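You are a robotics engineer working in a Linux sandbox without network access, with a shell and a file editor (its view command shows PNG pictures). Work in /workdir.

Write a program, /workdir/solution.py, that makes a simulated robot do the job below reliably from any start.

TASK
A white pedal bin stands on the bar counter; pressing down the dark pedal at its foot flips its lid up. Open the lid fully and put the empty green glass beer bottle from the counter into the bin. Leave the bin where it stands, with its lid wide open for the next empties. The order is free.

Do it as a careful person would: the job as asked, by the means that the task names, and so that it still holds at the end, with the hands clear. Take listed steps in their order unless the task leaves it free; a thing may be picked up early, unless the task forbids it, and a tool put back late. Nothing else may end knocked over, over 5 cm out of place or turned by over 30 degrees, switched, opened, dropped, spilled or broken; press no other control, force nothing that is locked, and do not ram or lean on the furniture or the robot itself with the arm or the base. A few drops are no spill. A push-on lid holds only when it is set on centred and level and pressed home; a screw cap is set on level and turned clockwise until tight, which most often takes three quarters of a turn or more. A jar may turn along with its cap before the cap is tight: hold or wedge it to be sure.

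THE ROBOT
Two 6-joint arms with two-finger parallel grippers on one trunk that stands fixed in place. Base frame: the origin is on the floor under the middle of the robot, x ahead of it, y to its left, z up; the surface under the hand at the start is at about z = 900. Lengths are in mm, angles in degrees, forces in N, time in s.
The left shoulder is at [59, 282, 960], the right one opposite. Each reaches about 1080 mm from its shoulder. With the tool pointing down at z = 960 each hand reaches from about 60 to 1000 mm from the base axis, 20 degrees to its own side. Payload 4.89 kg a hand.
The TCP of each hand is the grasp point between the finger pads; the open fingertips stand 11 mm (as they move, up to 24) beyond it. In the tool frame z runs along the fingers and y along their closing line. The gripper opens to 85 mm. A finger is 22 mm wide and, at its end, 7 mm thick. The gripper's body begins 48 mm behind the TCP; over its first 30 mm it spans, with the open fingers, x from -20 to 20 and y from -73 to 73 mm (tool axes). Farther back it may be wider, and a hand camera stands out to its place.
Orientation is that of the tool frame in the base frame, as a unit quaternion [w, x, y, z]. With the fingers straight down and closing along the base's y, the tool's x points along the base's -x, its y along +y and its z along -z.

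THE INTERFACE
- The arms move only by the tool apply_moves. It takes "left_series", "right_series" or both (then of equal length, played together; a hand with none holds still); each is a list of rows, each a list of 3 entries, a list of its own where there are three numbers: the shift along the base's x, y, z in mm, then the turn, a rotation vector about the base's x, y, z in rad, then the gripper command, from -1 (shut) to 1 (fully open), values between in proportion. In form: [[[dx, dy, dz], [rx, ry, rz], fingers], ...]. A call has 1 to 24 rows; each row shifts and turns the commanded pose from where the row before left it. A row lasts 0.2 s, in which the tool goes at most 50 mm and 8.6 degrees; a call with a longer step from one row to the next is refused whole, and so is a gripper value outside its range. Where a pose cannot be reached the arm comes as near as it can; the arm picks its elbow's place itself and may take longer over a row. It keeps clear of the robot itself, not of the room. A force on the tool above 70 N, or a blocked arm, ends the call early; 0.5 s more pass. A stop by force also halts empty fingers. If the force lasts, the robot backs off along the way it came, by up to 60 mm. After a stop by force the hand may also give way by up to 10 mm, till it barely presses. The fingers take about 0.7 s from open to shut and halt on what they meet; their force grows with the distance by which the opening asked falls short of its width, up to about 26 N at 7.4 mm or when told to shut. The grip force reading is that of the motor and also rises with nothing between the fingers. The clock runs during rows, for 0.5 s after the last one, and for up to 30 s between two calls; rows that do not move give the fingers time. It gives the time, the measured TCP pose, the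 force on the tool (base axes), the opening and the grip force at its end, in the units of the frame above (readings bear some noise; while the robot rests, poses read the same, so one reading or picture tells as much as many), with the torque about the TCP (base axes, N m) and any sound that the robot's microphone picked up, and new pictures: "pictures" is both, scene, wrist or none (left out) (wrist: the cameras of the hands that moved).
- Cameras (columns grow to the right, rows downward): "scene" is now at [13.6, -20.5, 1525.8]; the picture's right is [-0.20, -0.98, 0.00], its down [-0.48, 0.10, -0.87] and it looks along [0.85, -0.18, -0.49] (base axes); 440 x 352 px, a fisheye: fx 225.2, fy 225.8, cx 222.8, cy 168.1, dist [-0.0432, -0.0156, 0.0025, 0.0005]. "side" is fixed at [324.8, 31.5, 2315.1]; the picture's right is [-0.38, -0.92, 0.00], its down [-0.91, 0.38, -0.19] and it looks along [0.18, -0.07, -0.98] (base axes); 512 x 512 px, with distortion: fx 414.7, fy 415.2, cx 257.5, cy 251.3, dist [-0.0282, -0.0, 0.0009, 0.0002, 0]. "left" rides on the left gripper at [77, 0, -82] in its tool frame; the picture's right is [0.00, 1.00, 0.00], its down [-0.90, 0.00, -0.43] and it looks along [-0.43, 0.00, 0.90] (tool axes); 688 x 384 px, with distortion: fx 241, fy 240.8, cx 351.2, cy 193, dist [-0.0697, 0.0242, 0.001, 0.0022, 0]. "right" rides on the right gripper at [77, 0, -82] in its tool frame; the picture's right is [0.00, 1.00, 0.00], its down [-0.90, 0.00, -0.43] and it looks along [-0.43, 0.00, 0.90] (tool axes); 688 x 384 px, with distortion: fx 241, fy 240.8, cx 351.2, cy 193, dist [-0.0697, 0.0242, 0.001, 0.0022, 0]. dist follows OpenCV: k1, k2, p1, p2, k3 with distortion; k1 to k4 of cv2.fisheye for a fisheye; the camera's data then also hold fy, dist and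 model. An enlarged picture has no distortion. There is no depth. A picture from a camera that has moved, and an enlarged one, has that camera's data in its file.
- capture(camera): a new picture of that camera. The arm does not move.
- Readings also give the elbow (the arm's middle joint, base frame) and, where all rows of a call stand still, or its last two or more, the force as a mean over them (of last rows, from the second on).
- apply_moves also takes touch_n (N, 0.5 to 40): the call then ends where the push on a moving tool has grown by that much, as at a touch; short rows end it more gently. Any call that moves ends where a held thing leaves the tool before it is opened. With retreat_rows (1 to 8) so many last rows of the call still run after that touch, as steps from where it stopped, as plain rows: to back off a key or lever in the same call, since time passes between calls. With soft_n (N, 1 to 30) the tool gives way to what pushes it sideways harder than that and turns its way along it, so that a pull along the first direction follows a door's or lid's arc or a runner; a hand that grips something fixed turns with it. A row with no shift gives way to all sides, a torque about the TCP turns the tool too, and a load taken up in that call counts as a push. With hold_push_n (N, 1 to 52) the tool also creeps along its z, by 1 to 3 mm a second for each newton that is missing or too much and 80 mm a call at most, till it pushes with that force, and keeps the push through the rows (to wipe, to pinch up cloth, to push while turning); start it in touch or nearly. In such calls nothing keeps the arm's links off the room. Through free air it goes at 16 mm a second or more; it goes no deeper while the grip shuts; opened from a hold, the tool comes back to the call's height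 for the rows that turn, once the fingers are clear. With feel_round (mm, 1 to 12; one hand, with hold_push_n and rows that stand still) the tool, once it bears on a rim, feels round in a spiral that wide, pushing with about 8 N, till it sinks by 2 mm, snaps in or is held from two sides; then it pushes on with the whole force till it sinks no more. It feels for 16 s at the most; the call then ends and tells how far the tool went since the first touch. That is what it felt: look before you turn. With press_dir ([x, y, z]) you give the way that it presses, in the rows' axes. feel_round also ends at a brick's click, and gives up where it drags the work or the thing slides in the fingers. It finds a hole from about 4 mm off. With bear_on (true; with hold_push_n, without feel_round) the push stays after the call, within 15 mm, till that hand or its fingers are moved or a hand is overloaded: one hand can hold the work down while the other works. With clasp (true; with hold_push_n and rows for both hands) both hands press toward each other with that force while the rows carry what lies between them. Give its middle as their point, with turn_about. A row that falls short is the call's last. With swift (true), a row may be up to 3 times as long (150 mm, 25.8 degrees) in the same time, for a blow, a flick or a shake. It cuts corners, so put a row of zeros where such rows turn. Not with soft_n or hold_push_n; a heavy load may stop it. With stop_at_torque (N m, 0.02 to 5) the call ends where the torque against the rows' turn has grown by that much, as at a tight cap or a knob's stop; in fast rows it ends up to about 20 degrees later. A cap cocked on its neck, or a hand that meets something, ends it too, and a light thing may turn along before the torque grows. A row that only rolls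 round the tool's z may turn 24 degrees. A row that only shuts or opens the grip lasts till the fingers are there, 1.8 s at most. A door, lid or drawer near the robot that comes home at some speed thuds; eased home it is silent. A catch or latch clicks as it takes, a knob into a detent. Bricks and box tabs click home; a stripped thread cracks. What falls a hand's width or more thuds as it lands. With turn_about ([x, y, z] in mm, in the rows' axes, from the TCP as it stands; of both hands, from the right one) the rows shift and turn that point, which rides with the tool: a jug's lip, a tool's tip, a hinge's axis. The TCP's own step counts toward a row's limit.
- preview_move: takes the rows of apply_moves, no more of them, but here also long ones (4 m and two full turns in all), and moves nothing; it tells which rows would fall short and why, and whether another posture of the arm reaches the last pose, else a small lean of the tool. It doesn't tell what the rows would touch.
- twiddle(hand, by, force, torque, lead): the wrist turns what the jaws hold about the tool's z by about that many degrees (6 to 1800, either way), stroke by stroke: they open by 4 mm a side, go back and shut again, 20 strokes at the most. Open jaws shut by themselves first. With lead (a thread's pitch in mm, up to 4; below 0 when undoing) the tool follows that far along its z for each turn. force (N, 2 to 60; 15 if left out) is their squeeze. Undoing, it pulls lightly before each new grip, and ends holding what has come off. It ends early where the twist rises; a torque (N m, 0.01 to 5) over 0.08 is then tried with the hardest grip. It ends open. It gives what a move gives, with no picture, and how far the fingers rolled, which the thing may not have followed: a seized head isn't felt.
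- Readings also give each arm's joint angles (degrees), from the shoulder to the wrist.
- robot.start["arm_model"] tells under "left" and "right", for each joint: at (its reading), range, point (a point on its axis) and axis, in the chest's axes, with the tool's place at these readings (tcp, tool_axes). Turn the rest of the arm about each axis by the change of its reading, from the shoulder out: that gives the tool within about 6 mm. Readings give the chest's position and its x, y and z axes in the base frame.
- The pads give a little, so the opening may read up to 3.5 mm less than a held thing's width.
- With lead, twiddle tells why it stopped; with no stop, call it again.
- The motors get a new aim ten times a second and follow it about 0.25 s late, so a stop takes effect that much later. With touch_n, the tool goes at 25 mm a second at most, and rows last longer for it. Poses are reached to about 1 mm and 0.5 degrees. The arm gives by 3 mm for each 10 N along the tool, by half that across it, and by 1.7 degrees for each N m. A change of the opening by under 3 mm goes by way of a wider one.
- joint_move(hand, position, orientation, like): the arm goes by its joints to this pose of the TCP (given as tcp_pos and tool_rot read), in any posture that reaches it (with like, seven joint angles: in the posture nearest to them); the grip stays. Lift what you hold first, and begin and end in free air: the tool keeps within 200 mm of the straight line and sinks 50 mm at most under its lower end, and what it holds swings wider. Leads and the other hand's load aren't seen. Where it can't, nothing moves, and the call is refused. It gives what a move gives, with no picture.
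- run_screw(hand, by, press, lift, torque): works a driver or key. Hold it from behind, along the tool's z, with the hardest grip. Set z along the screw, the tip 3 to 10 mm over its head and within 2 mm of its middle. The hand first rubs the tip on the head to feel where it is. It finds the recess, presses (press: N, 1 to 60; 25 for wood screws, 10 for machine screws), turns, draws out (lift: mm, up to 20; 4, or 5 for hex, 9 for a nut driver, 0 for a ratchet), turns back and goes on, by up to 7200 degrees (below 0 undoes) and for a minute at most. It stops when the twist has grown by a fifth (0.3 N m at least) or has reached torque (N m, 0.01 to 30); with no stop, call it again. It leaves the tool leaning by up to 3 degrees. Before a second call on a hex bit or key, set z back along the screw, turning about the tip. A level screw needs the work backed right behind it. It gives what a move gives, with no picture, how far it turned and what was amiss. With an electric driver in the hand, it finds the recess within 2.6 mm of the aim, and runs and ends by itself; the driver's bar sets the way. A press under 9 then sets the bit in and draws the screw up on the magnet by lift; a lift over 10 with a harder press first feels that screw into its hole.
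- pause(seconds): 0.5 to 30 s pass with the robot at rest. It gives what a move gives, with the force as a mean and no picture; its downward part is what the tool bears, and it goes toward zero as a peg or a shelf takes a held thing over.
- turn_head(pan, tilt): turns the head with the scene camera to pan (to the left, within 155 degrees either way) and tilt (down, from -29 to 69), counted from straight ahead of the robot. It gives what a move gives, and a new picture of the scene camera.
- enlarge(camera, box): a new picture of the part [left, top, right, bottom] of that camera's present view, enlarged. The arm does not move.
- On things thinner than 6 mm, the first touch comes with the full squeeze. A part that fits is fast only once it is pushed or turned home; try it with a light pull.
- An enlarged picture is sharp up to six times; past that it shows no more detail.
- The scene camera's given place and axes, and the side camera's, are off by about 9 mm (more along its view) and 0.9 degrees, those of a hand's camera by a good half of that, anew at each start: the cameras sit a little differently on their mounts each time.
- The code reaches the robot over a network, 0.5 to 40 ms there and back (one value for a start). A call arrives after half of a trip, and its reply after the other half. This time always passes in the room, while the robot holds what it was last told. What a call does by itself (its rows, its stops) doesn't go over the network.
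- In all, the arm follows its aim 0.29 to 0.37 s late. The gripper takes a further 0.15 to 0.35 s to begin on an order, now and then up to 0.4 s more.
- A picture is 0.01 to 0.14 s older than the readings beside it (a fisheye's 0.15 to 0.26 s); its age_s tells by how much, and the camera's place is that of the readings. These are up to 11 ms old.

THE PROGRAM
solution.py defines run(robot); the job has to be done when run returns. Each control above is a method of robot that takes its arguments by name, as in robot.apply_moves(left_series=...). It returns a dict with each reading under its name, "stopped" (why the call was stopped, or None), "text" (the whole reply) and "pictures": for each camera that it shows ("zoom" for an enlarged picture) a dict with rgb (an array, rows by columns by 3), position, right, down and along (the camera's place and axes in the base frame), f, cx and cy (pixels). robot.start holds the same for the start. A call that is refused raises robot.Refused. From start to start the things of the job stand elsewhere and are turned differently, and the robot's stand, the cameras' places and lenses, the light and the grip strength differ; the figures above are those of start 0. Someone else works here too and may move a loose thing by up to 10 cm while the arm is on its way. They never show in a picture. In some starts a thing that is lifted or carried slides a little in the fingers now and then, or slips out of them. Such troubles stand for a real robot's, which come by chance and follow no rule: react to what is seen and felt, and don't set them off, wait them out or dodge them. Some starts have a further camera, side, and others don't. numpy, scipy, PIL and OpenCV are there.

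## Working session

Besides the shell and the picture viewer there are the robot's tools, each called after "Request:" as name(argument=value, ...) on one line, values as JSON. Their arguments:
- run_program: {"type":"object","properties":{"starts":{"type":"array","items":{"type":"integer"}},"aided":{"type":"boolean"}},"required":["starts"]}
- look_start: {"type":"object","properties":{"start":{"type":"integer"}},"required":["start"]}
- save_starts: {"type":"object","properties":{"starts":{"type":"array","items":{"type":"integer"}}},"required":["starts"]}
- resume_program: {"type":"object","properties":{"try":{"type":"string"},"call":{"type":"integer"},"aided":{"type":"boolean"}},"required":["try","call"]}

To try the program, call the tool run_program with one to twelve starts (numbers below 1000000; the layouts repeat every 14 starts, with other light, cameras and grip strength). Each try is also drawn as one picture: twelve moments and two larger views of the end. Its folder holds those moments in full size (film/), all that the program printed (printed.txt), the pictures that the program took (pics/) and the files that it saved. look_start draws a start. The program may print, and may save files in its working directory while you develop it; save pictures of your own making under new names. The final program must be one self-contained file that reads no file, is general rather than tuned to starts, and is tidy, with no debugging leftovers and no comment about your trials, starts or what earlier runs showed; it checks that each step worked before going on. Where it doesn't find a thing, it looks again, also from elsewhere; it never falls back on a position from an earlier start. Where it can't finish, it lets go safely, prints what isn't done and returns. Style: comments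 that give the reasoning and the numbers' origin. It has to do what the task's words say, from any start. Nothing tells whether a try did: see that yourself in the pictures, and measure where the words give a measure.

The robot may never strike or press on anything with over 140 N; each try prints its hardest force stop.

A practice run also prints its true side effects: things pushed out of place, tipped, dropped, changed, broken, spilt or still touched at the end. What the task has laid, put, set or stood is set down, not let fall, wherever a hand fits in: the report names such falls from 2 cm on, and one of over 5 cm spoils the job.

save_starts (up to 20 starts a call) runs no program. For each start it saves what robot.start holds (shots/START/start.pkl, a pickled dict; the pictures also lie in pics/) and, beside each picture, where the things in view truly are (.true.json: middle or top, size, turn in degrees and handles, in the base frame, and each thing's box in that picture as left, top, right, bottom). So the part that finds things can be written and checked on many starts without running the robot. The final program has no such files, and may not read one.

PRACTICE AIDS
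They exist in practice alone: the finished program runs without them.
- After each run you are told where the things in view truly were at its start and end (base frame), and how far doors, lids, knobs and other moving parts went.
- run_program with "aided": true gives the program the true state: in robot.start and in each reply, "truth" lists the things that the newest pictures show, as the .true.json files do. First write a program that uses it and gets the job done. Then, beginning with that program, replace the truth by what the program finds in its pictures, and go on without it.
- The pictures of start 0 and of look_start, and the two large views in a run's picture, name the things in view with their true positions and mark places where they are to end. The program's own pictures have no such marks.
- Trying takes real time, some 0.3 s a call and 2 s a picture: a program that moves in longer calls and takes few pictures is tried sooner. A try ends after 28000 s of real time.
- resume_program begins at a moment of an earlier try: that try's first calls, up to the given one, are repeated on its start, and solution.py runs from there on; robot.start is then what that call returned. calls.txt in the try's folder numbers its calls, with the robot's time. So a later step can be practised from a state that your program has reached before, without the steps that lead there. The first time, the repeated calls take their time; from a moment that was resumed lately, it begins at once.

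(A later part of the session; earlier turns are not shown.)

```bash
cd /workdir; ls; ls dev dev/parts; wc -l dev/parts/*; cat dev/build.sh; cat dev/dbg.py
```

```text
dev
pics
runs
shots
solution.py
start0
dev:
aid.py
aidbase.py
build.sh
core.py
data.pkl
dbg.py
exp1.py
exp2.py
exp3.py
exp4.py
exp5.py
g1.py
g2.py
g3.py
g4.py
geo1.py
job0.py
jobbase.py
lib.py
m.png
mkdata.py
o1.txt
o2.txt
p1.py
p10.py
p11.py
p12.py
p13.py
p14.py
p2.py
p3.py
p4.py
p5.py
p6.py
p7.py
p8.py
p9.py
parts
parts_aided_backup
pd.py
pl.py
scene_a.png
scene_b.png
side.png
summ.py
t_look.py
t_look2.py
t_mock.py
t_pl.py
t_plan.py
t_plan2.py
t_push.py
v.py
v2.py

dev/parts:
10_const.py
20_arm.py
30_room.py
40_plan.py
50_view.py
55_find.py
60_body.py
65_eyes.py
70_job.py
   91 dev/parts/10_const.py
   85 dev/parts/20_arm.py
  147 dev/parts/30_room.py
  279 dev/parts/40_plan.py
  141 dev/parts/50_view.py
  157 dev/parts/55_find.py
  123 dev/parts/60_body.py
  138 dev/parts/65_eyes.py
  333 dev/parts/70_job.py
 1494 total
#!/bin/bash
cd /workdir/dev
cat parts/[1-7]*.py > core.py
cat core.py $1 > ../solution.py
python3 -c "import ast;ast.parse(open('/workdir/solution.py').read())"


# ---- development only: logs beside the real program (the truth is only printed, never used)
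import sys, pickle, time
_Job, _run = Job, run
np.set_printoptions(suppress=True, precision=1)
def _logged(fn):
    def wrapped(*a, **k):
        r = fn(*a, **k)
        print('   ', fn.__name__, len(a[0]), r[0], round(float(r[1]), 2)); return r
    return wrapped
for _n in ('find_bin', 'find_lid', 'find_facing', 'find_lamp', 'find_napkins', 'find_bottle'):
    globals()[_n] = _logged(globals()[_n])
class Job(_Job):
    th = {}; log = []
    def call(self, control, **args):
        reply = super().call(control, **args)
        self.th.update({t['name']: t for t in reply.get('truth', [])})
        if reply.get('heard'): print('  heard', reply['heard'], self.now['time_s'])
        for h in HANDS:
            if self.held[h] is not None and control != 'capture': print('      w', self.width(h), self.pose(h)[0].round(), self.now.get(h + '_mean force', [0, 0, ''])[2])
        return reply
    def view(self, hand):
        v = super().view(hand)
        self.log.append(dict(hand=hand, t=self.now['time_s'], pose=self.pose(hand), width=self.width(hand), truth=dict(self.th), held=self.held[hand], mount=self.mount[hand], room=replace(self.room), why=sys._getframe(1).f_code.co_name + '/' + sys._getframe(2).f_code.co_name))
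        pickle.dump([dict(e, room=vars(e['room'])) for e in self.log], open('log.pkl', 'wb'))
        return v
def _step(name):
    fn = getattr(_Job, name)
    def wrapped(self, *a, **k):
        print(name, *[np.round(x) if isinstance(x, np.ndarray) and x.ndim == 1 else x for x in a if not (isinstance(x, np.ndarray) and x.ndim > 1)], 't', self.now['time_s'])
        r = fn(self, *a, **k)
        if name in ('press_pedal', 'take_bottle'): print('  ->', r, self.width(a[0]), (self.pose(a[0])[0] - a[1]).round() if name == 'press_pedal' else '')
        return r
    setattr(Job, name, wrapped)
for _n in ('survey', 'push_bin', 'open_lid', 'press_pedal', 'ease_lid_over', 'take_bottle', 'set_down', 'stand_again', 'recover', 'look_at'): _step(_n)
def run(robot):
    _run(robot); print('cpu', round(time.process_time()))
```

```bash
cd /workdir/dev; cat parts/10_const.py parts/20_arm.py parts/30_room.py
```

```text
"""Open the pedal bin fully and stand the empty bottle in it.

The hands' cameras find the bin, its pedal and lid, the bottle and their tall neighbours by fitting each
thing's outline to the edges in several pictures. Every way is planned around these, and every contact is
felt for. After each step the robot looks again and takes the next step from what it sees.
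Lengths are in mm, angles in degrees (joint angles in radians) and forces in N, in the base frame.
"""
from dataclasses import dataclass, replace

import cv2
import numpy as np
from scipy.optimize import minimize
from scipy.spatial.transform import Rotation, Slerp

UP = np.array([0.0, 0.0, 1.0])
HANDS = ('left', 'right')
OTHER = {'left': 'right', 'right': 'left'}

# From the robot's description: the counter's height, how far shut fingertips stand beyond the TCP, and
# the hand camera's place and axes (rows: right, down, along) in the tool frame.
COUNTER, FINGERTIP = 900.0, 24.0
CAMERA_AT = np.array([77.0, 0.0, -81.3])
CAMERA_AXES = np.array([[0, 1, 0], [-0.903, 0, -0.43], [-0.43, 0, 0.903]])

# The things' own sizes, as measured on them; where they stand is always taken from pictures.
BIN_R, BIN_TOP, BIN_FLOOR = 125.0, 1245.0, 924.0
HINGE_Z, LID_R = 1249.0, 128.0
LID_RINGS = np.array([(0, 126), (12, 124), (22, 106)], float)   # height over the underside, radius
LID_BY_PEDAL, LID_OPEN = 68.0, 94.0                             # with the pedal down, and on its stop
SWING, ANY_LID = np.linspace(0, LID_OPEN, 32), (0, 35, LID_BY_PEDAL, LID_OPEN)
PEDAL_AT, PEDAL_TOP, PEDAL_TRAVEL = 151.0, 944.0, 30.0          # its middle from the bin's axis
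LAMP_REACH, LAMP_BEND, LAMP_HEAD = 144.0, 297.0, 412.0          # pole to shade; heights of the arm's ends
SHADE = ((372.0, 39.5), (423.0, 15.0))                          # height and radius, below and above
CLUTTER = 72.0                                                  # the height of cups, bowls and tins

# The bottle is 228 high. Gripped at 202, the pads cover the straight top of its neck, and the hand
# need only dip into the bin. It can slide by about 35 before it leaves the pads.
NECK_GRIP, PLAY = 202.0, 35.0
SLANTS = (-35, -25, -12, 0, 15, 30)                             # of the tool against the bottle

# Where a planned way ends and the straight approach begins: over the pedal, off the lid, off the bin's
# wall, off the neck, over the bottle's place (above the clutter) and over the bin's floor (beyond PLAY).
HOVER, LID_OFF, PUSH_OFF, STAND_OFF, LIFT, SET_DOWN = 55.0, 45.0, 35.0, 85.0, 125.0, 40.0
MOST_SHIFT = 45.0                                               # of the bin: within the 5 cm of its place
RELEASE = 48.0                                                  # opening that frees the neck by 10 a side


class Stuck(Exception):
    """A step could not be done, or did not have its effect."""


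def unit(v):
    return v / np.maximum(np.linalg.norm(v, axis=-1, keepdims=True), 1e-9)


def dot(a, b):
    return (a * b).sum(-1)


def heading(degrees):
    """The level unit vector(s) at this azimuth."""
    a = np.radians(degrees)
    return np.stack([np.cos(a), np.sin(a), 0 * a], -1)


def azimuth_of(v):
    return np.degrees(np.arctan2(v[..., 1], v[..., 0]))


def on_counter(x):
    """Points of the counter's top, from rows that begin with their x and y."""
    return np.asarray(x, float)[..., :2] @ np.eye(2, 3) + COUNTER * UP


def grid(*axes):
    """All combinations of the given values, as flat arrays."""
    return [a.ravel() for a in np.meshgrid(*axes, indexing='ij')]


def tool_axes(azimuth, tilt, roll=0.0):
    """Axes (as columns) of a tool tilted from straight down toward an azimuth.

    At roll 0 the fingers close level and the camera is on the underside."""
    azimuth, tilt, roll = np.broadcast_arrays(azimuth, tilt, roll)
    level, tilt, roll = heading(azimuth), np.radians(tilt)[..., None], np.radians(roll)[..., None]
    z = np.sin(tilt) * level - np.cos(tilt) * UP
    x = -np.cos(tilt) * level - np.sin(tilt) * UP
    x = np.cos(roll) * x + np.sin(roll) * np.cross(z, x)
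    return np.stack([x, np.cross(z, x), z], -1)


# ---------------------------------------------------------------- the arms

# Link lengths as in robot.start["arm_model"], whose third joint is a blank and
# is left out here. The right arm is the mirror image of the left one.
BASE = np.array([60.0, 420.0, 960.0])
UPPER, FORE, SIDE, WRIST, TOOL = 425.0, 392.0, 138.0, 100.0, 242.0
MIRROR = {'left': np.array([1.0, 1.0, 1.0]), 'right': np.array([1.0, -1.0, 1.0])}
# Inside the joints' ranges, and away from the stretched elbow and the straight
# wrist, where the arm could not follow rows of tool poses. Swung outward by 30
# degrees, the shoulder's housing would reach the edge of the counter.
Q_LOW = np.radians([-24, -70, 11, -55, 18, -171])
Q_HIGH = np.radians([110, 100, 152, 250, 160, 171])
# Roughly how many mm the hand moves per radian of each joint: the planner's metric.
LEVER = np.array([700.0, 700.0, 500.0, 350.0, 300.0, 110.0])


def links(hand, q):
    """TCP, tool axes, elbow, wrist, and the two wrist directions for joint angles q."""
    q1, q2, q3, q4, q5, q6 = np.moveaxis(np.asarray(q, float), -1, 0)[..., None]
    out = heading(-np.degrees(q1[..., 0]))
    inward = np.cross(out, UP)
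    elbow = BASE + UPPER * (np.sin(q2) * out + np.cos(q2) * UP)
    wrist = elbow + FORE * (np.sin(q2 + q3) * out + np.cos(q2 + q3) * UP)
    pitch = q2 + q3 - q4
    link = np.cos(pitch) * out - np.sin(pitch) * UP
    z = np.cos(q5) * inward - np.sin(q5) * (np.sin(pitch) * out + np.cos(pitch) * UP)
    x = np.sin(q6) * np.cross(z, link) - np.cos(q6) * link
    tcp = wrist + SIDE * inward + WRIST * link + TOOL * z
    tcp, x, z, elbow, wrist, inward, link = (v * MIRROR[hand] for v in (tcp, x, z, elbow, wrist, inward, link))
    return tcp, np.stack([x, np.cross(z, x), z], -1), elbow, wrist, inward, link


def joints_for(hand, pos, rot):
    """Joint angles for tool poses, in the posture that the arm starts in; NaN out of reach."""
    x, z = rot[..., 0] * MIRROR[hand], rot[..., 2] * MIRROR[hand]
    w = pos * MIRROR[hand] - TOOL * z - BASE
    with np.errstate(invalid='ignore', divide='ignore'):
        q1 = np.arctan2(-w[..., 1], w[..., 0]) - np.arcsin(SIDE / np.hypot(w[..., 0], w[..., 1]))
        out = heading(-np.degrees(q1))
        q5 = np.arccos(np.clip(dot(z, np.cross(out, UP)), -1, 1))
        pitch = np.arctan2(-dot(z, out), -z[..., 2])
        link = np.cos(pitch)[..., None] * out - np.sin(pitch)[..., None] * UP
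        r, h = dot(w - WRIST * link, out), (w - WRIST * link)[..., 2]
        q3 = np.arccos((r * r + h * h - UPPER ** 2 - FORE ** 2) / (2 * UPPER * FORE))
        q2 = np.arctan2(r, h) - np.arctan2(FORE * np.sin(q3), UPPER + FORE * np.cos(q3))
        q4 = (q2 + q3 - pitch + np.pi / 2) % (2 * np.pi) - np.pi / 2
        q6 = np.arctan2(dot(x, np.cross(z, link)), -dot(x, link))
    return np.stack([q1, q2, q3, q4, q5, q6], -1)


def in_range(q):
    return ((q >= Q_LOW) & (q <= Q_HIGH)).all(-1)


# For clearance an arm is a string of balls: first those of its links, then the
# hand's (fingers foremost), then those of a held bottle.
LINK_RADII = [56, 56, 64, 64, 64, 52, 46, 46, 45, 44, 44] + [43] * 6
TUBES = [0, 1, 6, 7, 8, 9, 10]
FINGERS, HELD = slice(17, 21), slice(35, None)
# Height and radius along the bottle; the first ball allows for its sliding down in the fingers.
BOTTLE_BALLS = np.array([(15 - PLAY, 33), (14, 33), (48, 32), (82, 32), (116, 32), (150, 24), (183, 17), (214, 17)])


def hand_balls(opening):
    """Rows of x, y, z and radius in the tool frame."""
    half = opening / 2
    fingers = [(half + 2, 10, 12), (half + 5, -10, 13), (half + 14, -32, 16), (33 + half / 2, -58, 20)]
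    camera_and_box = [(80, 0, -102, 25), (55, 0, -114, 18), (-45, 0, -102, 27)]
    body = [(0, 0, -70, 26)] + [(0, 0, z, 42) for z in range(-110, -261, -30)]
    return np.array([(0, s * y, z, r) for y, z, r in fingers for s in (-1, 1)] + camera_and_box + body, float)


def arm_balls(hand, q, tool):
    """Centres and radii of the arm's balls, with those of `tool` riding on its end."""
    tcp, rot, elbow, wrist, inward, link = links(hand, q)
    shoulder = BASE * MIRROR[hand]
    centres = [shoulder + t * (elbow - shoulder) + SIDE * inward for t in (0.4, 0.7)]
    centres += [elbow + s * inward for s in (20, 85, 150)]
    centres += [elbow + t * (wrist - elbow) + 7 * inward for t in (0.2, 0.36, 0.5, 0.63, 0.76, 0.88)]
    centres += [wrist + s * inward for s in (-10, 35, 85)]
    centres += [wrist + SIDE * inward + s * link for s in (-18, 20, 60)]
    riding = tcp[..., None, :] + tool[:, :3] @ np.swapaxes(rot, -1, -2)
    return np.concatenate([np.stack(centres, -2), riding], -2), np.r_[LINK_RADII, tool[:, 3]]


# ---------------------------------------------------------------- the room

def to_rod(p, a, b):
    """Distance of points from the segment a-b."""
    p, d = p - a, np.subtract(b, a, dtype=float)
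    p = p - np.clip(p @ d / max(d @ d, 1e-9), 0, 1)[..., None] * d
    return np.sqrt(np.einsum('...i,...i', p, p))


def to_block(*excess):
    """Signed distance from a block, given how far points stand out along each of its axes."""
    return np.sqrt(sum(np.maximum(e, 0) ** 2 for e in excess)) + np.minimum(np.maximum.reduce(excess), 0)


def to_balls(p, centres, radii):
    squared = dot(p, p)[..., None] - 2 * p @ centres.T + dot(centres, centres)
    return (np.sqrt(np.maximum(squared, 0)) - radii).min(-1)


@dataclass
class Room:
    """What has been seen of the room so far."""
    bin: np.ndarray = None       # foot of the bin's axis
    facing: float = 0.0          # azimuth of the pedal
    lid: tuple = (0.0,)          # the lid's angle, or several that it may have
    pedal_top: float = PEDAL_TOP
    lamp: tuple = None           # the place on the counter under its shade, and the azimuth from its pole to there
    napkins: tuple = None        # their place on the counter and their azimuth
    bottle: np.ndarray = None    # middle of its base

    def on_bin(self, ahead, aside, z):
        """Points given along the pedal's direction, to its left and by their height."""
        parts = zip((ahead, aside, z - COUNTER), (heading(self.facing), heading(self.facing + 90), UP))
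        return self.bin + sum(np.multiply.outer(amount, axis) for amount, axis in parts)

    def on_lid(self, angle, along, aside, above):
        """Points of the lid at an angle: from its hinge, sideways, and above its underside."""
        c, s = np.cos(np.radians(angle)), np.sin(np.radians(angle))
        return self.on_bin(along * c - above * s - BIN_R, aside, HINGE_Z + along * s + above * c)

    def lid_edge(self, *angles):
        """Points all round the lid's edge and on its dome, at each of these angles."""
        angle, around, ring = grid(angles, np.radians(np.arange(0, 360, 4)), np.arange(len(LID_RINGS)))
        above, radius = LID_RINGS[ring].T
        return self.on_lid(angle, BIN_R + radius * np.cos(around), radius * np.sin(around), above)

    def to_lamp(self, p):
        """Distance from the lamp: its foot, its pole, the arm that rises from that, and the conical shade."""
        if self.lamp is None:
            return np.full(p.shape[:-1], 999.0)
        shade, facing = self.lamp
        foot = shade - LAMP_REACH * heading(facing)
        bend, height = foot + LAMP_BEND * UP, p[..., 2] - COUNTER
        flare = (SHADE[0][1] - SHADE[1][1]) / (SHADE[1][0] - SHADE[0][0])
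        radial = np.linalg.norm((p - shade)[..., :2], axis=-1) - SHADE[0][1] + flare * (height - SHADE[0][0])
        cone = to_block(radial / np.hypot(1, flare), np.maximum(SHADE[0][0] - height, height - SHADE[1][0]))
        return np.minimum.reduce([to_rod(p, foot, bend) - 12, to_rod(p, bend, shade + LAMP_HEAD * UP) - 10,
                                  np.linalg.norm(p - foot + 40 * UP, axis=-1) - 75, cone])

    def distances(self, p):
        """Signed distances of points from each thing, by name."""
        x, y, z = np.moveaxis(p, -1, 0)
        # The booth, with room for the robot's stand to differ: the counter just before the robot's plate,
        # tent poles behind, a curtain on the left and a partition on the right.
        found = {'counter': to_block(z - COUNTER, 180 - x),
                 'booth': np.minimum.reduce([x + 160, 760 - y, to_block(x - 200, y + 610)]),
                 'head': np.minimum(to_rod(p, (-60, 0, 800), (-60, 0, 1500)) - 45,
                                    to_rod(p, (-40, 0, 1550), (-40, 0, 1550)) - 160)}
        if self.bin is None:
            # Before the first look, anything may stand on the counter, up to the height of the lamp.
            return dict(found, unseen=to_block(z - COUNTER - SHADE[1][0], 300 - x))
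        u, v = (p - self.bin) @ heading(self.facing), (p - self.bin) @ heading(self.facing + 90)
        # Behind the bin, only a hand's width more than its lid and pedal need is taken as free.
        found['wall'] = self.bin[0] + 270 - x
        found['bin'] = np.minimum(to_block(np.abs(np.hypot(u, v) - 121.5) - 4.5, z - BIN_TOP),
                                  to_block(np.abs(u + 113) - 24, np.abs(v) - 32, np.abs(z - 1234) - 20))
        found['pedal'] = to_block(np.abs(u - PEDAL_AT) - 25, np.abs(v) - 46, z - self.pedal_top)
        lid = []
        for angle in np.radians(self.lid):
            a = (u + BIN_R) * np.cos(angle) + (z - HINGE_Z) * np.sin(angle)
            b = (z - HINGE_Z) * np.cos(angle) - (u + BIN_R) * np.sin(angle)
            radial = np.hypot(a - BIN_R, v)
            lid += [to_block(radial - LID_R, np.abs(b - 6) - 8), to_block(radial - 75, np.abs(b - 16) - 3) - 14,
                    to_block(np.abs(a - 259) - 13, np.abs(v) - 40, np.abs(b - 2) - 5)]
        found['lid'] = np.minimum.reduce(lid)
        found['lamp'] = self.to_lamp(p)
        # Low things are not looked for: they may stand anywhere but close round the bin and its pedal.
        found['clutter'] = to_block(z - COUNTER - CLUTTER, 260 - x, 170 - np.hypot(u - u.clip(0, PEDAL_AT), v))
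        if self.napkins is not None:
            place, facing = self.napkins
            found['napkins'] = to_block(np.abs((p - place) @ heading(facing)) - 77,
                                        np.abs((p - place) @ heading(facing + 90)) - 28, z - COUNTER - 129)
        if self.bottle is not None:
            found['bottle'] = np.minimum(to_rod(p, self.bottle + 16 * UP, self.bottle + 125 * UP) - 32,
                                         to_rod(p, self.bottle + 125 * UP, self.bottle + 216 * UP) - 15)
        return found


@dataclass
class Arm:
    """One arm in the room, for planning: how far it keeps from everything."""
    hand: str
    room: Room
    other: tuple                 # the balls of the other arm
    opening: float
    held: tuple = None           # base and axis of the bottle, in the tool frame

    def gaps(self, q, touching=None):
        """Clearance of each ball; fingers and bottle are let near the things named in `touching`."""
        tool = hand_balls(self.opening)
        if self.held is not None:
            base, axis = self.held
            tool = np.vstack([tool, np.c_[base + BOTTLE_BALLS[:, :1] * axis, BOTTLE_BALLS[:, 1]]])
        p, radii = arm_balls(self.hand, q, tool)
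        found = self.room.distances(p)
        for name in set(touching or ()) & set(found):
            found[name][..., FINGERS] = found[name][..., HELD] = np.inf
        gaps = np.minimum(np.minimum.reduce(list(found.values())), to_balls(p, *self.other) - 15)
        own = np.linalg.norm(p[..., FINGERS.start:, None, :] - p[..., None, TUBES, :], axis=-1).min(-1) - 36
        gaps[..., FINGERS.start:] = np.minimum(gaps[..., FINGERS.start:], own)
        return gaps - radii

    def strain(self, q):
        """How far a held bottle hangs off the vertical; 1 is the most allowed.

        The pads hold it well against rocking between them, but it soon swivels about their closing line."""
        if self.held is None:
            return np.zeros(np.shape(q)[:-1])
        up, axis = links(self.hand, q)[1][..., 2, :], self.held[1]
        swivel = np.arctan2(up @ np.cross([0, 1, 0], axis), up @ axis)
        return np.hypot(np.degrees(swivel) / 22, np.degrees(np.arcsin(up[..., 1])) / 45)

    def clearance(self, q, touching=None):
        """The least gap at each posture; far below zero where that is not allowed."""
        allowed = in_range(q)
        allowed[allowed] = self.strain(q[allowed]) <= 1
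        least = np.full(allowed.shape, -99.0)
        if allowed.any():
            least[allowed] = self.gaps(q[allowed], touching).min(-1)
        # A joint near the end of its range leaves as little play as a thing close by.
        return np.fmin(least, 14 + 2 * np.degrees(np.minimum(q - Q_LOW, Q_HIGH - q).min(-1)).clip(0))

    def clearance_along(self, places, rot, touching=None):
        """The least gap of each candidate orientation over several TCP places."""
        return np.min([self.clearance(joints_for(self.hand, p + 0 * rot[..., 2], rot), touching) for p in places], 0)
```

```bash
cd /workdir/dev; cat parts/40_plan.py parts/60_body.py
```

```text
# ---------------------------------------------------------------- finding a way

def between(a, b):
    """Postures from a (left out) to b, about 15 mm apart."""
    steps = int(np.linalg.norm((b - a) * LEVER) / 15) + 1
    return a + np.linspace(0, 1, steps + 1)[1:, None] * (b - a)


def resample(path, spacing):
    s = np.r_[0, np.cumsum(np.linalg.norm(np.diff(path, axis=0) * LEVER, axis=1) + 1e-9)]
    at = np.linspace(0, s[-1], max(int(s[-1] / spacing), 5))
    return np.stack([np.interp(at, s, joint) for joint in path.T], -1)


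def search(hand, free, a, b, known, rng):
    """Some way from a to b through postures that are `free` (two random trees grown together), or None.

    `known` are postures of earlier routes, which lead the trees through passages found before."""
    if free(between(a, b)).all():
        return np.array([a, b])
    trees = [([a], [-1]), ([b], [-1])]

    def grow(tree, goal, most):
        nodes, parents = tree
        k = np.argmin((((np.array(nodes) - goal) * LEVER) ** 2).sum(1))
        line = between(nodes[k], goal)
        count = np.argmin(np.r_[free(line[:most]), False])
        for i in range((count - 1) % 4, count, 4):
            nodes.append(line[i])
            parents.append(k)
            k = len(nodes) - 1
        return count > 0, count == len(line)

    def branch(tree):
        k, way = len(tree[0]) - 1, []
        while k >= 0:
            way.append(tree[0][k])
            k = tree[1][k]
        return way

    for i in range(2000):
        near, far = trees[i % 2], trees[1 - i % 2]
        if known and rng.random() < 0.3:
            goal = known[rng.integers(len(known))]
        else:
            # Free room is mostly overhead, so new goals are drawn from high nodes and a little above them.
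            picks = np.array([near[0][k] for k in rng.integers(len(near[0]), size=rng.choice([1, 4, 12]))])
            pos, rot = links(hand, picks)[:2]
            k, scale = np.argmax(pos[:, 2]), rng.choice([0.3, 1.0, 2.0])
            turn = Rotation.from_rotvec(scale * rng.normal(0, 0.2, 3)).as_matrix()
            goal = joints_for(hand, pos[k] + scale * (rng.normal(0, 60, 3) + 40 * UP), turn @ rot[k])
            if not in_range(goal):
                goal = np.clip(picks[k] + scale * rng.normal(0, 70, 6) / LEVER, Q_LOW, Q_HIGH)
        if grow(near, goal, 16)[0] and grow(far, near[0][-1], 60)[1]:
            return np.array(branch(trees[0])[::-1] + branch(trees[1]))
    return None


def shorten(free, path):
    """The path without the detours that straight joint moves can cut."""
    kept, i = [path[0]], 0
    while i < len(path) - 1:
        j = len(path) - 1
        while j > i + 1 and not free(between(path[i], path[j])).all():
            j -= max(1, (j - i) // 4)
        kept.append(path[j])
        i = j
    return np.array(kept)


def relax(arm, path):
    """The path as a rubber band, pushed off whatever is nearer than 50 mm."""
    band = resample(path, 30) * LEVER
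    probes = np.vstack([np.zeros(6), 0.5 * np.eye(6)])

    def energy(x):
        band[1:-1] = x.reshape(-1, 6)
        q = (band[1:-1, None] + probes) / LEVER
        push = (np.maximum(50 - arm.gaps(q), 0) ** 3).sum(-1) / 40 + 400 * arm.strain(q) ** 4
        stretch = np.diff(band, axis=0)
        slope = (push[:, 1:] - push[:, :1]) / 0.5 - 2 * np.diff(stretch, axis=0)
        return push[:, 0].sum() + (stretch ** 2).sum(), slope.ravel()

    bounds = np.tile(np.c_[Q_LOW * LEVER + 1, Q_HIGH * LEVER - 1], (len(band) - 2, 1))
    best = minimize(energy, band[1:-1].flatten(), jac=True, method='L-BFGS-B', bounds=bounds, options={'maxiter': 70})
    band[1:-1] = best.x.reshape(-1, 6)
    return band / LEVER


def route(arm, a, b, known, rng):
    """A smooth way between two postures that is as clear as can be found, or None."""
    ends = np.clip([a, b], Q_LOW, Q_HIGH)
    at_ends = arm.clearance(ends)
    if at_ends.min() < -20:
        return None

    def spare(q, margin):
        """Clearance beyond the margin; close to an end that has less, less is asked."""
        funnel = at_ends - 3 + 0.06 * np.linalg.norm((q[:, None] - ends) * LEVER, axis=-1)
        return arm.clearance(q) - np.minimum(margin, funnel.min(1))

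    for margin in (16, 7):
        def free(q):
            return spare(q, margin) >= 0

        path = search(arm.hand, free, *ends, known, rng)
        if path is not None:
            path = shorten(free, path)
            smooth = relax(arm, path)
            path = smooth if spare(resample(smooth, 10), margin).min() > -3 else path
            known.extend(resample(path, 50))
            return path
    return None


def best_choices(judge, low, high, rng):
    """Good and mutually different parameter sets within bounds, best first, as (score, parameters).

    `judge` scores many sets at once. The best of a random draw are bred in ever narrower rounds."""
    low, span = np.array(low, float), np.subtract(high, low)
    x = rng.random((4000, len(low)))
    score = judge(*(low + x * span).T)
    for spread in (0.08, 0.05, 0.03, 0.015, 0):
        kept = []
        for k in np.argsort(-score)[:600]:
            if len(kept) < 10 and (not kept or np.abs(x[kept] - x[k]).max(1).min() > 0.2):
                kept.append(k)
        x, score = x[kept], score[kept]
        if spread:
            young = np.clip(np.repeat(x, 70, 0) + rng.normal(0, spread, (70 * len(x), len(low))), 0, 1)
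            x, score = np.vstack([x, young]), np.r_[score, judge(*(low + young * span).T)]
    return [(s, low + row * span) for s, row in zip(score, x)]


def pedal_poses(arm, rng):
    """Ways to press the pedal with shut fingers, as (score, TCP at the first touch, axes)."""
    pressed = replace(arm, room=replace(arm.room, lid=ANY_LID[:3], pedal_top=PEDAL_TOP - PEDAL_TRAVEL))

    def pose(azimuth, tilt, roll, ahead, aside):
        rot = tool_axes(azimuth, tilt, roll)
        return arm.room.on_bin(ahead, aside, PEDAL_TOP + 7) - FINGERTIP * rot[..., 2], rot

    def judge(*choice):
        tcp, rot = pose(*choice)
        gap = np.minimum(arm.clearance_along([tcp, tcp + HOVER * UP], rot, ['pedal']),
                         pressed.clearance_along([tcp - PEDAL_TRAVEL * UP], rot, ['pedal', 'counter']))
        # Given room enough, a steep hand on the pedal's middle is best.
        return np.minimum(gap, 25) - 0.08 * (choice[1] - 20) - 0.1 * np.abs(choice[4]) - 0.3 * (choice[3] - 154)

    found = best_choices(judge, (-180, 10, -180, 154, -30), (180, 60, 180, 164, 30), rng)
    return [(score, *pose(*choice)) for score, choice in found if score > 0]


def lid_poses(arm, start, rng):
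    """Ways to ease the lid over with a fingertip on its underside, as (score, spot on the lid, axes)."""
    def pose(azimuth, tilt, roll, radius, around):
        spot = BIN_R + radius * np.cos(np.radians(around)), radius * np.sin(np.radians(around))
        return spot, tool_axes(azimuth, tilt, roll)

    def judge(*choice):
        (along, aside), rot = pose(*choice)
        gaps = [replace(arm, room=replace(arm.room, lid=(angle,))).clearance_along(
            [arm.room.on_lid(angle, along, aside, above) - FINGERTIP * rot[..., 2]], rot, touching)
            for angle, above, touching in [(start, -LID_OFF, [])] + [(a, -10, ['lid']) for a in np.linspace(start, LID_OPEN + 3, 4)]]
        # Far from the hinge the push is lightest and tells the lid's angle best.
        return np.minimum(np.min(gaps, 0), 25) - 0.03 * np.maximum(200 - along, 0) - 0.03 * np.abs(aside)

    found = best_choices(judge, (-180, 20, -180, 0, -120), (180, 110, 180, 108, 120), rng)
    return [(score, *pose(*choice)) for score, choice in found if score > 0]


def shift_near(room, wish, angles, margin):
    """The shift of the bin nearest to `wish` that leaves its lid, at these angles, `margin` off the lamp."""
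    shifts = wish + np.stack(grid(*[np.arange(-50, 51, 2.0)] * 2, [0]), -1)

    def lamp_gaps(lid, moves):
        edge = room.lid_edge(*lid)
        edge = edge[room.to_lamp(edge) < np.linalg.norm(wish) + 60]
        return np.array([room.to_lamp(edge + move).min(initial=99) for move in moves])

    shifts = shifts[lamp_gaps(angles, shifts) >= margin]
    for share in (0.33, 0.67):
        shifts = shifts[lamp_gaps(room.lid, share * shifts) >= min(lamp_gaps(room.lid, [0])[0] - 1, 1)]
    if not len(shifts):
        raise Stuck('there is no room for the lid near the place of the bin')
    around = np.radians(np.arange(0, 360, 5))
    foot = np.vstack([room.on_bin(BIN_R * np.cos(around), BIN_R * np.sin(around), COUNTER + 30),
                      room.on_bin(np.full(5, 175.0), np.linspace(-45, 45, 5), COUNTER + 30)])
    found = room.distances(foot + shifts[:, None])
    gap = np.minimum.reduce([found[name] for name in ('lamp', 'bottle', 'napkins') if name in found]).min(-1)
    # Its foot should keep off its neighbours, and off the counter's far edge.
    cost = np.linalg.norm(shifts - wish, axis=1) + 1.5 * np.maximum(4 - gap, 0) + 0.2 * (shifts - wish)[:, 0].clip(0)
    return shifts[np.argmin(cost)]


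def push_poses(arm, shift, rng):
    """Ways to slide the bin by `shift` with shut fingers, as (score, TCP at the first touch, axes).

    The push aims at the bin's axis, so that it does not turn, and is low, so that it does not tip."""
    way, moved = unit(shift), replace(arm, room=replace(arm.room, bin=arm.room.bin + shift))

    def pose(swing, tilt, roll, height):
        rot = tool_axes(azimuth_of(way) + swing, tilt, roll)
        return arm.room.bin - (BIN_R + 5) * way + np.multiply.outer(height, UP) - FINGERTIP * rot[..., 2], rot

    def judge(*choice):
        tcp, rot = pose(*choice)
        gap = np.minimum.reduce([arm.clearance_along([tcp - PUSH_OFF * way], rot),
                                 arm.clearance_along([tcp], rot, ['bin']),
                                 moved.clearance_along([tcp + shift], rot, ['bin'])])
        # Only the tips may touch, so the fingers must point at the wall by 30 degrees or more.
        return np.where(rot[..., 2] @ way > 0.5, np.minimum(gap, 22) - 0.04 * (choice[3] - 70), -99)

    found = best_choices(judge, (-60, 30, -180, 70), (60, 95, 180, 190), rng)
    return [(score, *pose(*choice)) for score, choice in found if score > 3]


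def held_at(slant):
    """Base and axis of the bottle in the frame of a tool that grips its neck at this slant."""
    axis = tool_axes(0, slant)[2]
    return -NECK_GRIP * axis, axis


def pick_poses(arm, slant):
    """Ways to take the standing bottle by the neck at a slant, as (score, TCP, axes)."""
    rot, tcp = tool_axes(np.arange(0, 360, 6), slant), arm.room.bottle + NECK_GRIP * UP
    around = replace(arm, room=replace(arm.room, bottle=None))
    holding = replace(around, opening=30, held=held_at(slant))
    score = np.minimum.reduce([arm.clearance_along([tcp - STAND_OFF * rot[..., 2]], rot),
                               around.clearance_along([tcp, tcp - 40 * rot[..., 2]], rot),
                               holding.clearance_along([tcp + h * UP for h in (LIFT / 2, LIFT)], rot, ['counter', 'clutter', 'pedal'])])
    return [(score[k], tcp, rot[k]) for k in np.argsort(-score) if score[k] > 6]


def place_poses(arm, start, rng):
    """Ways to stand the held bottle on the bin's floor and lift the hand off it, as (score, TCP, axes).

    Given room enough, a posture near to `start` is best."""
    base, axis = arm.held
    opened = replace(arm, opening=RELEASE)

    def pose(azimuth, ahead, aside):
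        rot = tool_axes(azimuth, np.degrees(np.arctan2(-axis[0], -axis[2])))
        return arm.room.on_bin(ahead, aside, BIN_FLOOR) - rot @ base, rot

    def judge(azimuth, ahead, aside):
        tcp, rot = pose(azimuth, ahead, aside)
        gap = opened.clearance_along([tcp + h * UP for h in (0, SET_DOWN / 2, SET_DOWN)], rot, ['counter'])
        # The pedal's lever lies on the floor, 25 mm wide, from the wall to 55 mm before the middle.
        gap = np.minimum(gap, to_block(55 - ahead, np.abs(aside) - 13) - 25)
        travel = np.nan_to_num(np.linalg.norm((joints_for(arm.hand, tcp, rot) - start) * LEVER, axis=-1))
        return np.minimum(gap, 28) * (1 - travel / 8000)

    found = best_choices(judge, (-180, -75, -75), (180, 75, 75), rng)
    return [(score, *pose(*choice)) for score, choice in found if score > 5]


def view_poses(arm, target, wish, distance, rng):
    """Ways to see a point along about the direction `wish` from about `distance`, as (score, TCP, axes)."""
    # The camera looks 25.5 degrees off the tool's z; with 10 more, the point is well clear of the fingers.
    mount = Rotation.from_euler('y', 15.5, degrees=True).as_matrix()

    def pose(azimuth, tilt, roll, far):
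        sight = tool_axes(azimuth, tilt, roll)
        eye = target - np.asarray(far)[..., None] * sight[..., 2]
        return eye - sight @ mount @ CAMERA_AT, sight @ mount, eye

    def judge(*choice):
        tcp, rot, eye = pose(*choice)
        found = arm.room.distances(target + np.linspace(0.15, 0.9, 9)[:, None, None] * (eye - target))
        hidden = np.maximum(25 - np.minimum(found['bin'], found['lid']).min(0), 0)
        off = np.degrees(np.arccos(np.clip(unit(target - eye) @ unit(wish), -1, 1)))
        # The hand stays above a bottle that may stand anywhere.
        gap = np.minimum(arm.clearance_along([tcp], rot), tcp[..., 2] - FINGERTIP - COUNTER - 260)
        return (np.minimum(gap, 40) - hidden - 0.2 * off
                - 0.03 * np.abs(choice[3] - distance) - 0.02 * np.abs(choice[2]))

    found = best_choices(judge, (-180, 0, -180, 0.8 * distance), (180, 85, 180, 1.6 * distance), rng)
    return [(score, *pose(*choice)[:2]) for score, choice in found if score > 10]


# ---------------------------------------------------------------- moving

class Body:
    """The robot's controls in terms of tool poses, and its latest readings."""

    def __init__(self, robot):
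        self.robot, self.now = robot, robot.start
        self.room, self.rng = Room(), np.random.default_rng(0)
        self.opening = dict.fromkeys(HANDS, 85.0)   # as commanded
        self.held = dict.fromkeys(HANDS)            # the bottle's base and axis in the tool frame
        self.known = {hand: [] for hand in HANDS}   # postures of the routes found so far
        self.trail = {hand: [] for hand in HANDS}   # the poses that each hand has come through
        self.moved_last = HANDS[0]

    def call(self, control, **args):
        try:
            reply = getattr(self.robot, control)(**args)
        except self.robot.Refused as refusal:
            raise Stuck(f'the robot refused a call: {refusal}') from refusal
        if 'left_tcp_pos' in reply:
            self.now = reply
        return reply

    def pose(self, hand):
        w, x, y, z = self.now[hand + '_tool_rot']
        return np.array(self.now[hand + '_tcp_pos'], float), Rotation.from_quat([x, y, z, w]).as_matrix()

    def joints(self, hand):
        return np.radians(np.delete(self.now[hand + '_joint angles'], 2))

    def width(self, hand):
        return self.now[hand + '_grip_width']

    def lift_on(self, hand):
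        """The upward force on the tool, as a mean over a second."""
        return self.call('pause', seconds=1.0)[hand + '_mean force'][2]

    def arm(self, hand, **changes):
        """This arm for the planner, with the other one standing where it is."""
        other = OTHER[hand]
        balls = arm_balls(other, self.joints(other), hand_balls(self.width(other)))
        return replace(Arm(hand, self.room, balls, self.width(hand), self.held[hand]), **changes)

    def plan(self, arm, start, goal):
        return route(arm, start, goal, self.known[arm.hand], self.rng)

    def fingers(self, hand, opening):
        """Open or shut the fingers; six rows cover their delay and their 0.7 s of travel."""
        if opening != self.opening[hand]:
            self.opening[hand] = opening
            self.call('apply_moves', **{hand + '_series': [[[0, 0, 0], [0, 0, 0], opening / 42.5 - 1]] * 6})

    def trace(self, hand, pos, rot, pace, touch_n=None):
        """Follow tool poses at `pace` mm a row; tells whether a touch of `touch_n` ended that early."""
        self.moved_last = hand
        pos, rot = (np.concatenate([[now], way]) for now, way in zip(self.pose(hand), (pos, rot)))
        # A row's limits are 50 mm and 8.6 degrees, which makes a radian worth 330 mm.
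        turns = Rotation.from_matrix(rot[1:] @ np.swapaxes(rot[:-1], 1, 2)).magnitude()
        s = np.r_[0, np.cumsum(np.maximum(np.linalg.norm(np.diff(pos, axis=0), axis=1), 330 * turns) + 1e-6)]
        slerp = Slerp(s, Rotation.from_matrix(rot))
        cuts = np.linspace(0, s[-1], int(s[-1] / pace / 22) + 2)
        options = {'touch_n': touch_n} if touch_n else {}
        for a, b in zip(cuts, cuts[1:]):
            # Each call of at most 24 rows starts and ends softly, so that the bottle is not jerked.
            steps = np.r_[0.3, 0.7, np.ones(max(int((b - a) / pace) - 1, 0)), 0.7, 0.3]
            at = np.minimum(a + (b - a) * np.cumsum(steps) / steps.sum(), s[-1])
            here, axes = self.pose(hand)
            p = np.vstack([here, np.stack([np.interp(at, s, c) for c in pos.T], -1)])
            r = Rotation.concatenate([Rotation.from_matrix(axes), slerp(at)])
            rows = [[shift.tolist(), turn.tolist(), self.opening[hand] / 42.5 - 1]
                    for shift, turn in zip(np.diff(p, axis=0), (r[1:] * r[:-1].inv()).as_rotvec())]
            stopped = self.call('apply_moves', **{hand + '_series': rows}, **options)['stopped']
            here, axes = self.pose(hand)
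            off = np.linalg.norm(p - here, axis=1) + 330 * (r * Rotation.from_matrix(axes.T)).magnitude()
            self.trail[hand] += zip(p[:np.argmin(off)], r.as_matrix())
            if self.held[hand] is not None and self.width(hand) < 15:
                self.held[hand] = None
                raise Stuck('the bottle has slipped out of the fingers')
            if stopped and touch_n and 'as much as was asked' in stopped:
                return True
            # Under the pedal's load the arm gives by up to 10 mm.
            if stopped or np.linalg.norm(here - p[-1]) > 15:
                raise Stuck(f'the {hand} hand did not get through ({stopped})')
        return False

    def slide(self, hand, goal, pace, touch_n=None):
        """Go straight to a place without turning; tells whether the tool touched something."""
        return self.trace(hand, [goal], [self.pose(hand)[1]], pace, touch_n)

    def shift(self, hand, by, pace, touch_n=None):
        return self.slide(hand, self.pose(hand)[0] + by, pace, touch_n)

    def go(self, hand, pos, rot):
        """Reach a tool pose around all that is known, feeling the way wherever it is narrow."""
        arm, start, goal = self.arm(hand), self.joints(hand), joints_for(hand, pos, rot)
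        if np.linalg.norm((goal - start) * LEVER) < 15:
            return
        path = self.plan(arm, start, goal)
        if path is None:
            raise Stuck(f'there is no clear way for the {hand} hand')
        path = resample(path, 6)
        narrow = np.convolve(arm.clearance(path) < 20, np.ones(11))[5:len(path) + 5] > 0
        cuts = np.r_[0, np.flatnonzero(np.diff(narrow)) + 1, len(path)]
        for a, b in zip(cuts, cuts[1:]):
            way = links(hand, path[max(a - 1, 0):b])[:2]
            # The bin slides at 7 N, so 4 N stops the hand before it shoves it.
            pace, touch_n = (8, 4) if narrow[a] else (40 if arm.held is None else 25, None)
            if len(way[0]) > 1 and self.trace(hand, *way, pace, touch_n):
                raise Stuck(f'the {hand} hand met something on its way')

    def back_off(self, hand):
        """Go back the way that the hand came: by two fingers' widths, and on until it is clear of everything."""
        trail, arm, here, way = self.trail[hand], self.arm(hand), self.pose(hand)[0], []
        while trail:
            way.append(trail.pop())
            if np.linalg.norm(way[-1][0] - here) > 40 and arm.clearance_along([way[-1][0]], way[-1][1][None])[0] > 8:
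                break
        if way:
            kept = len(trail)
            self.trace(hand, *zip(*way), 6, touch_n=25)
            del trail[kept:]
```

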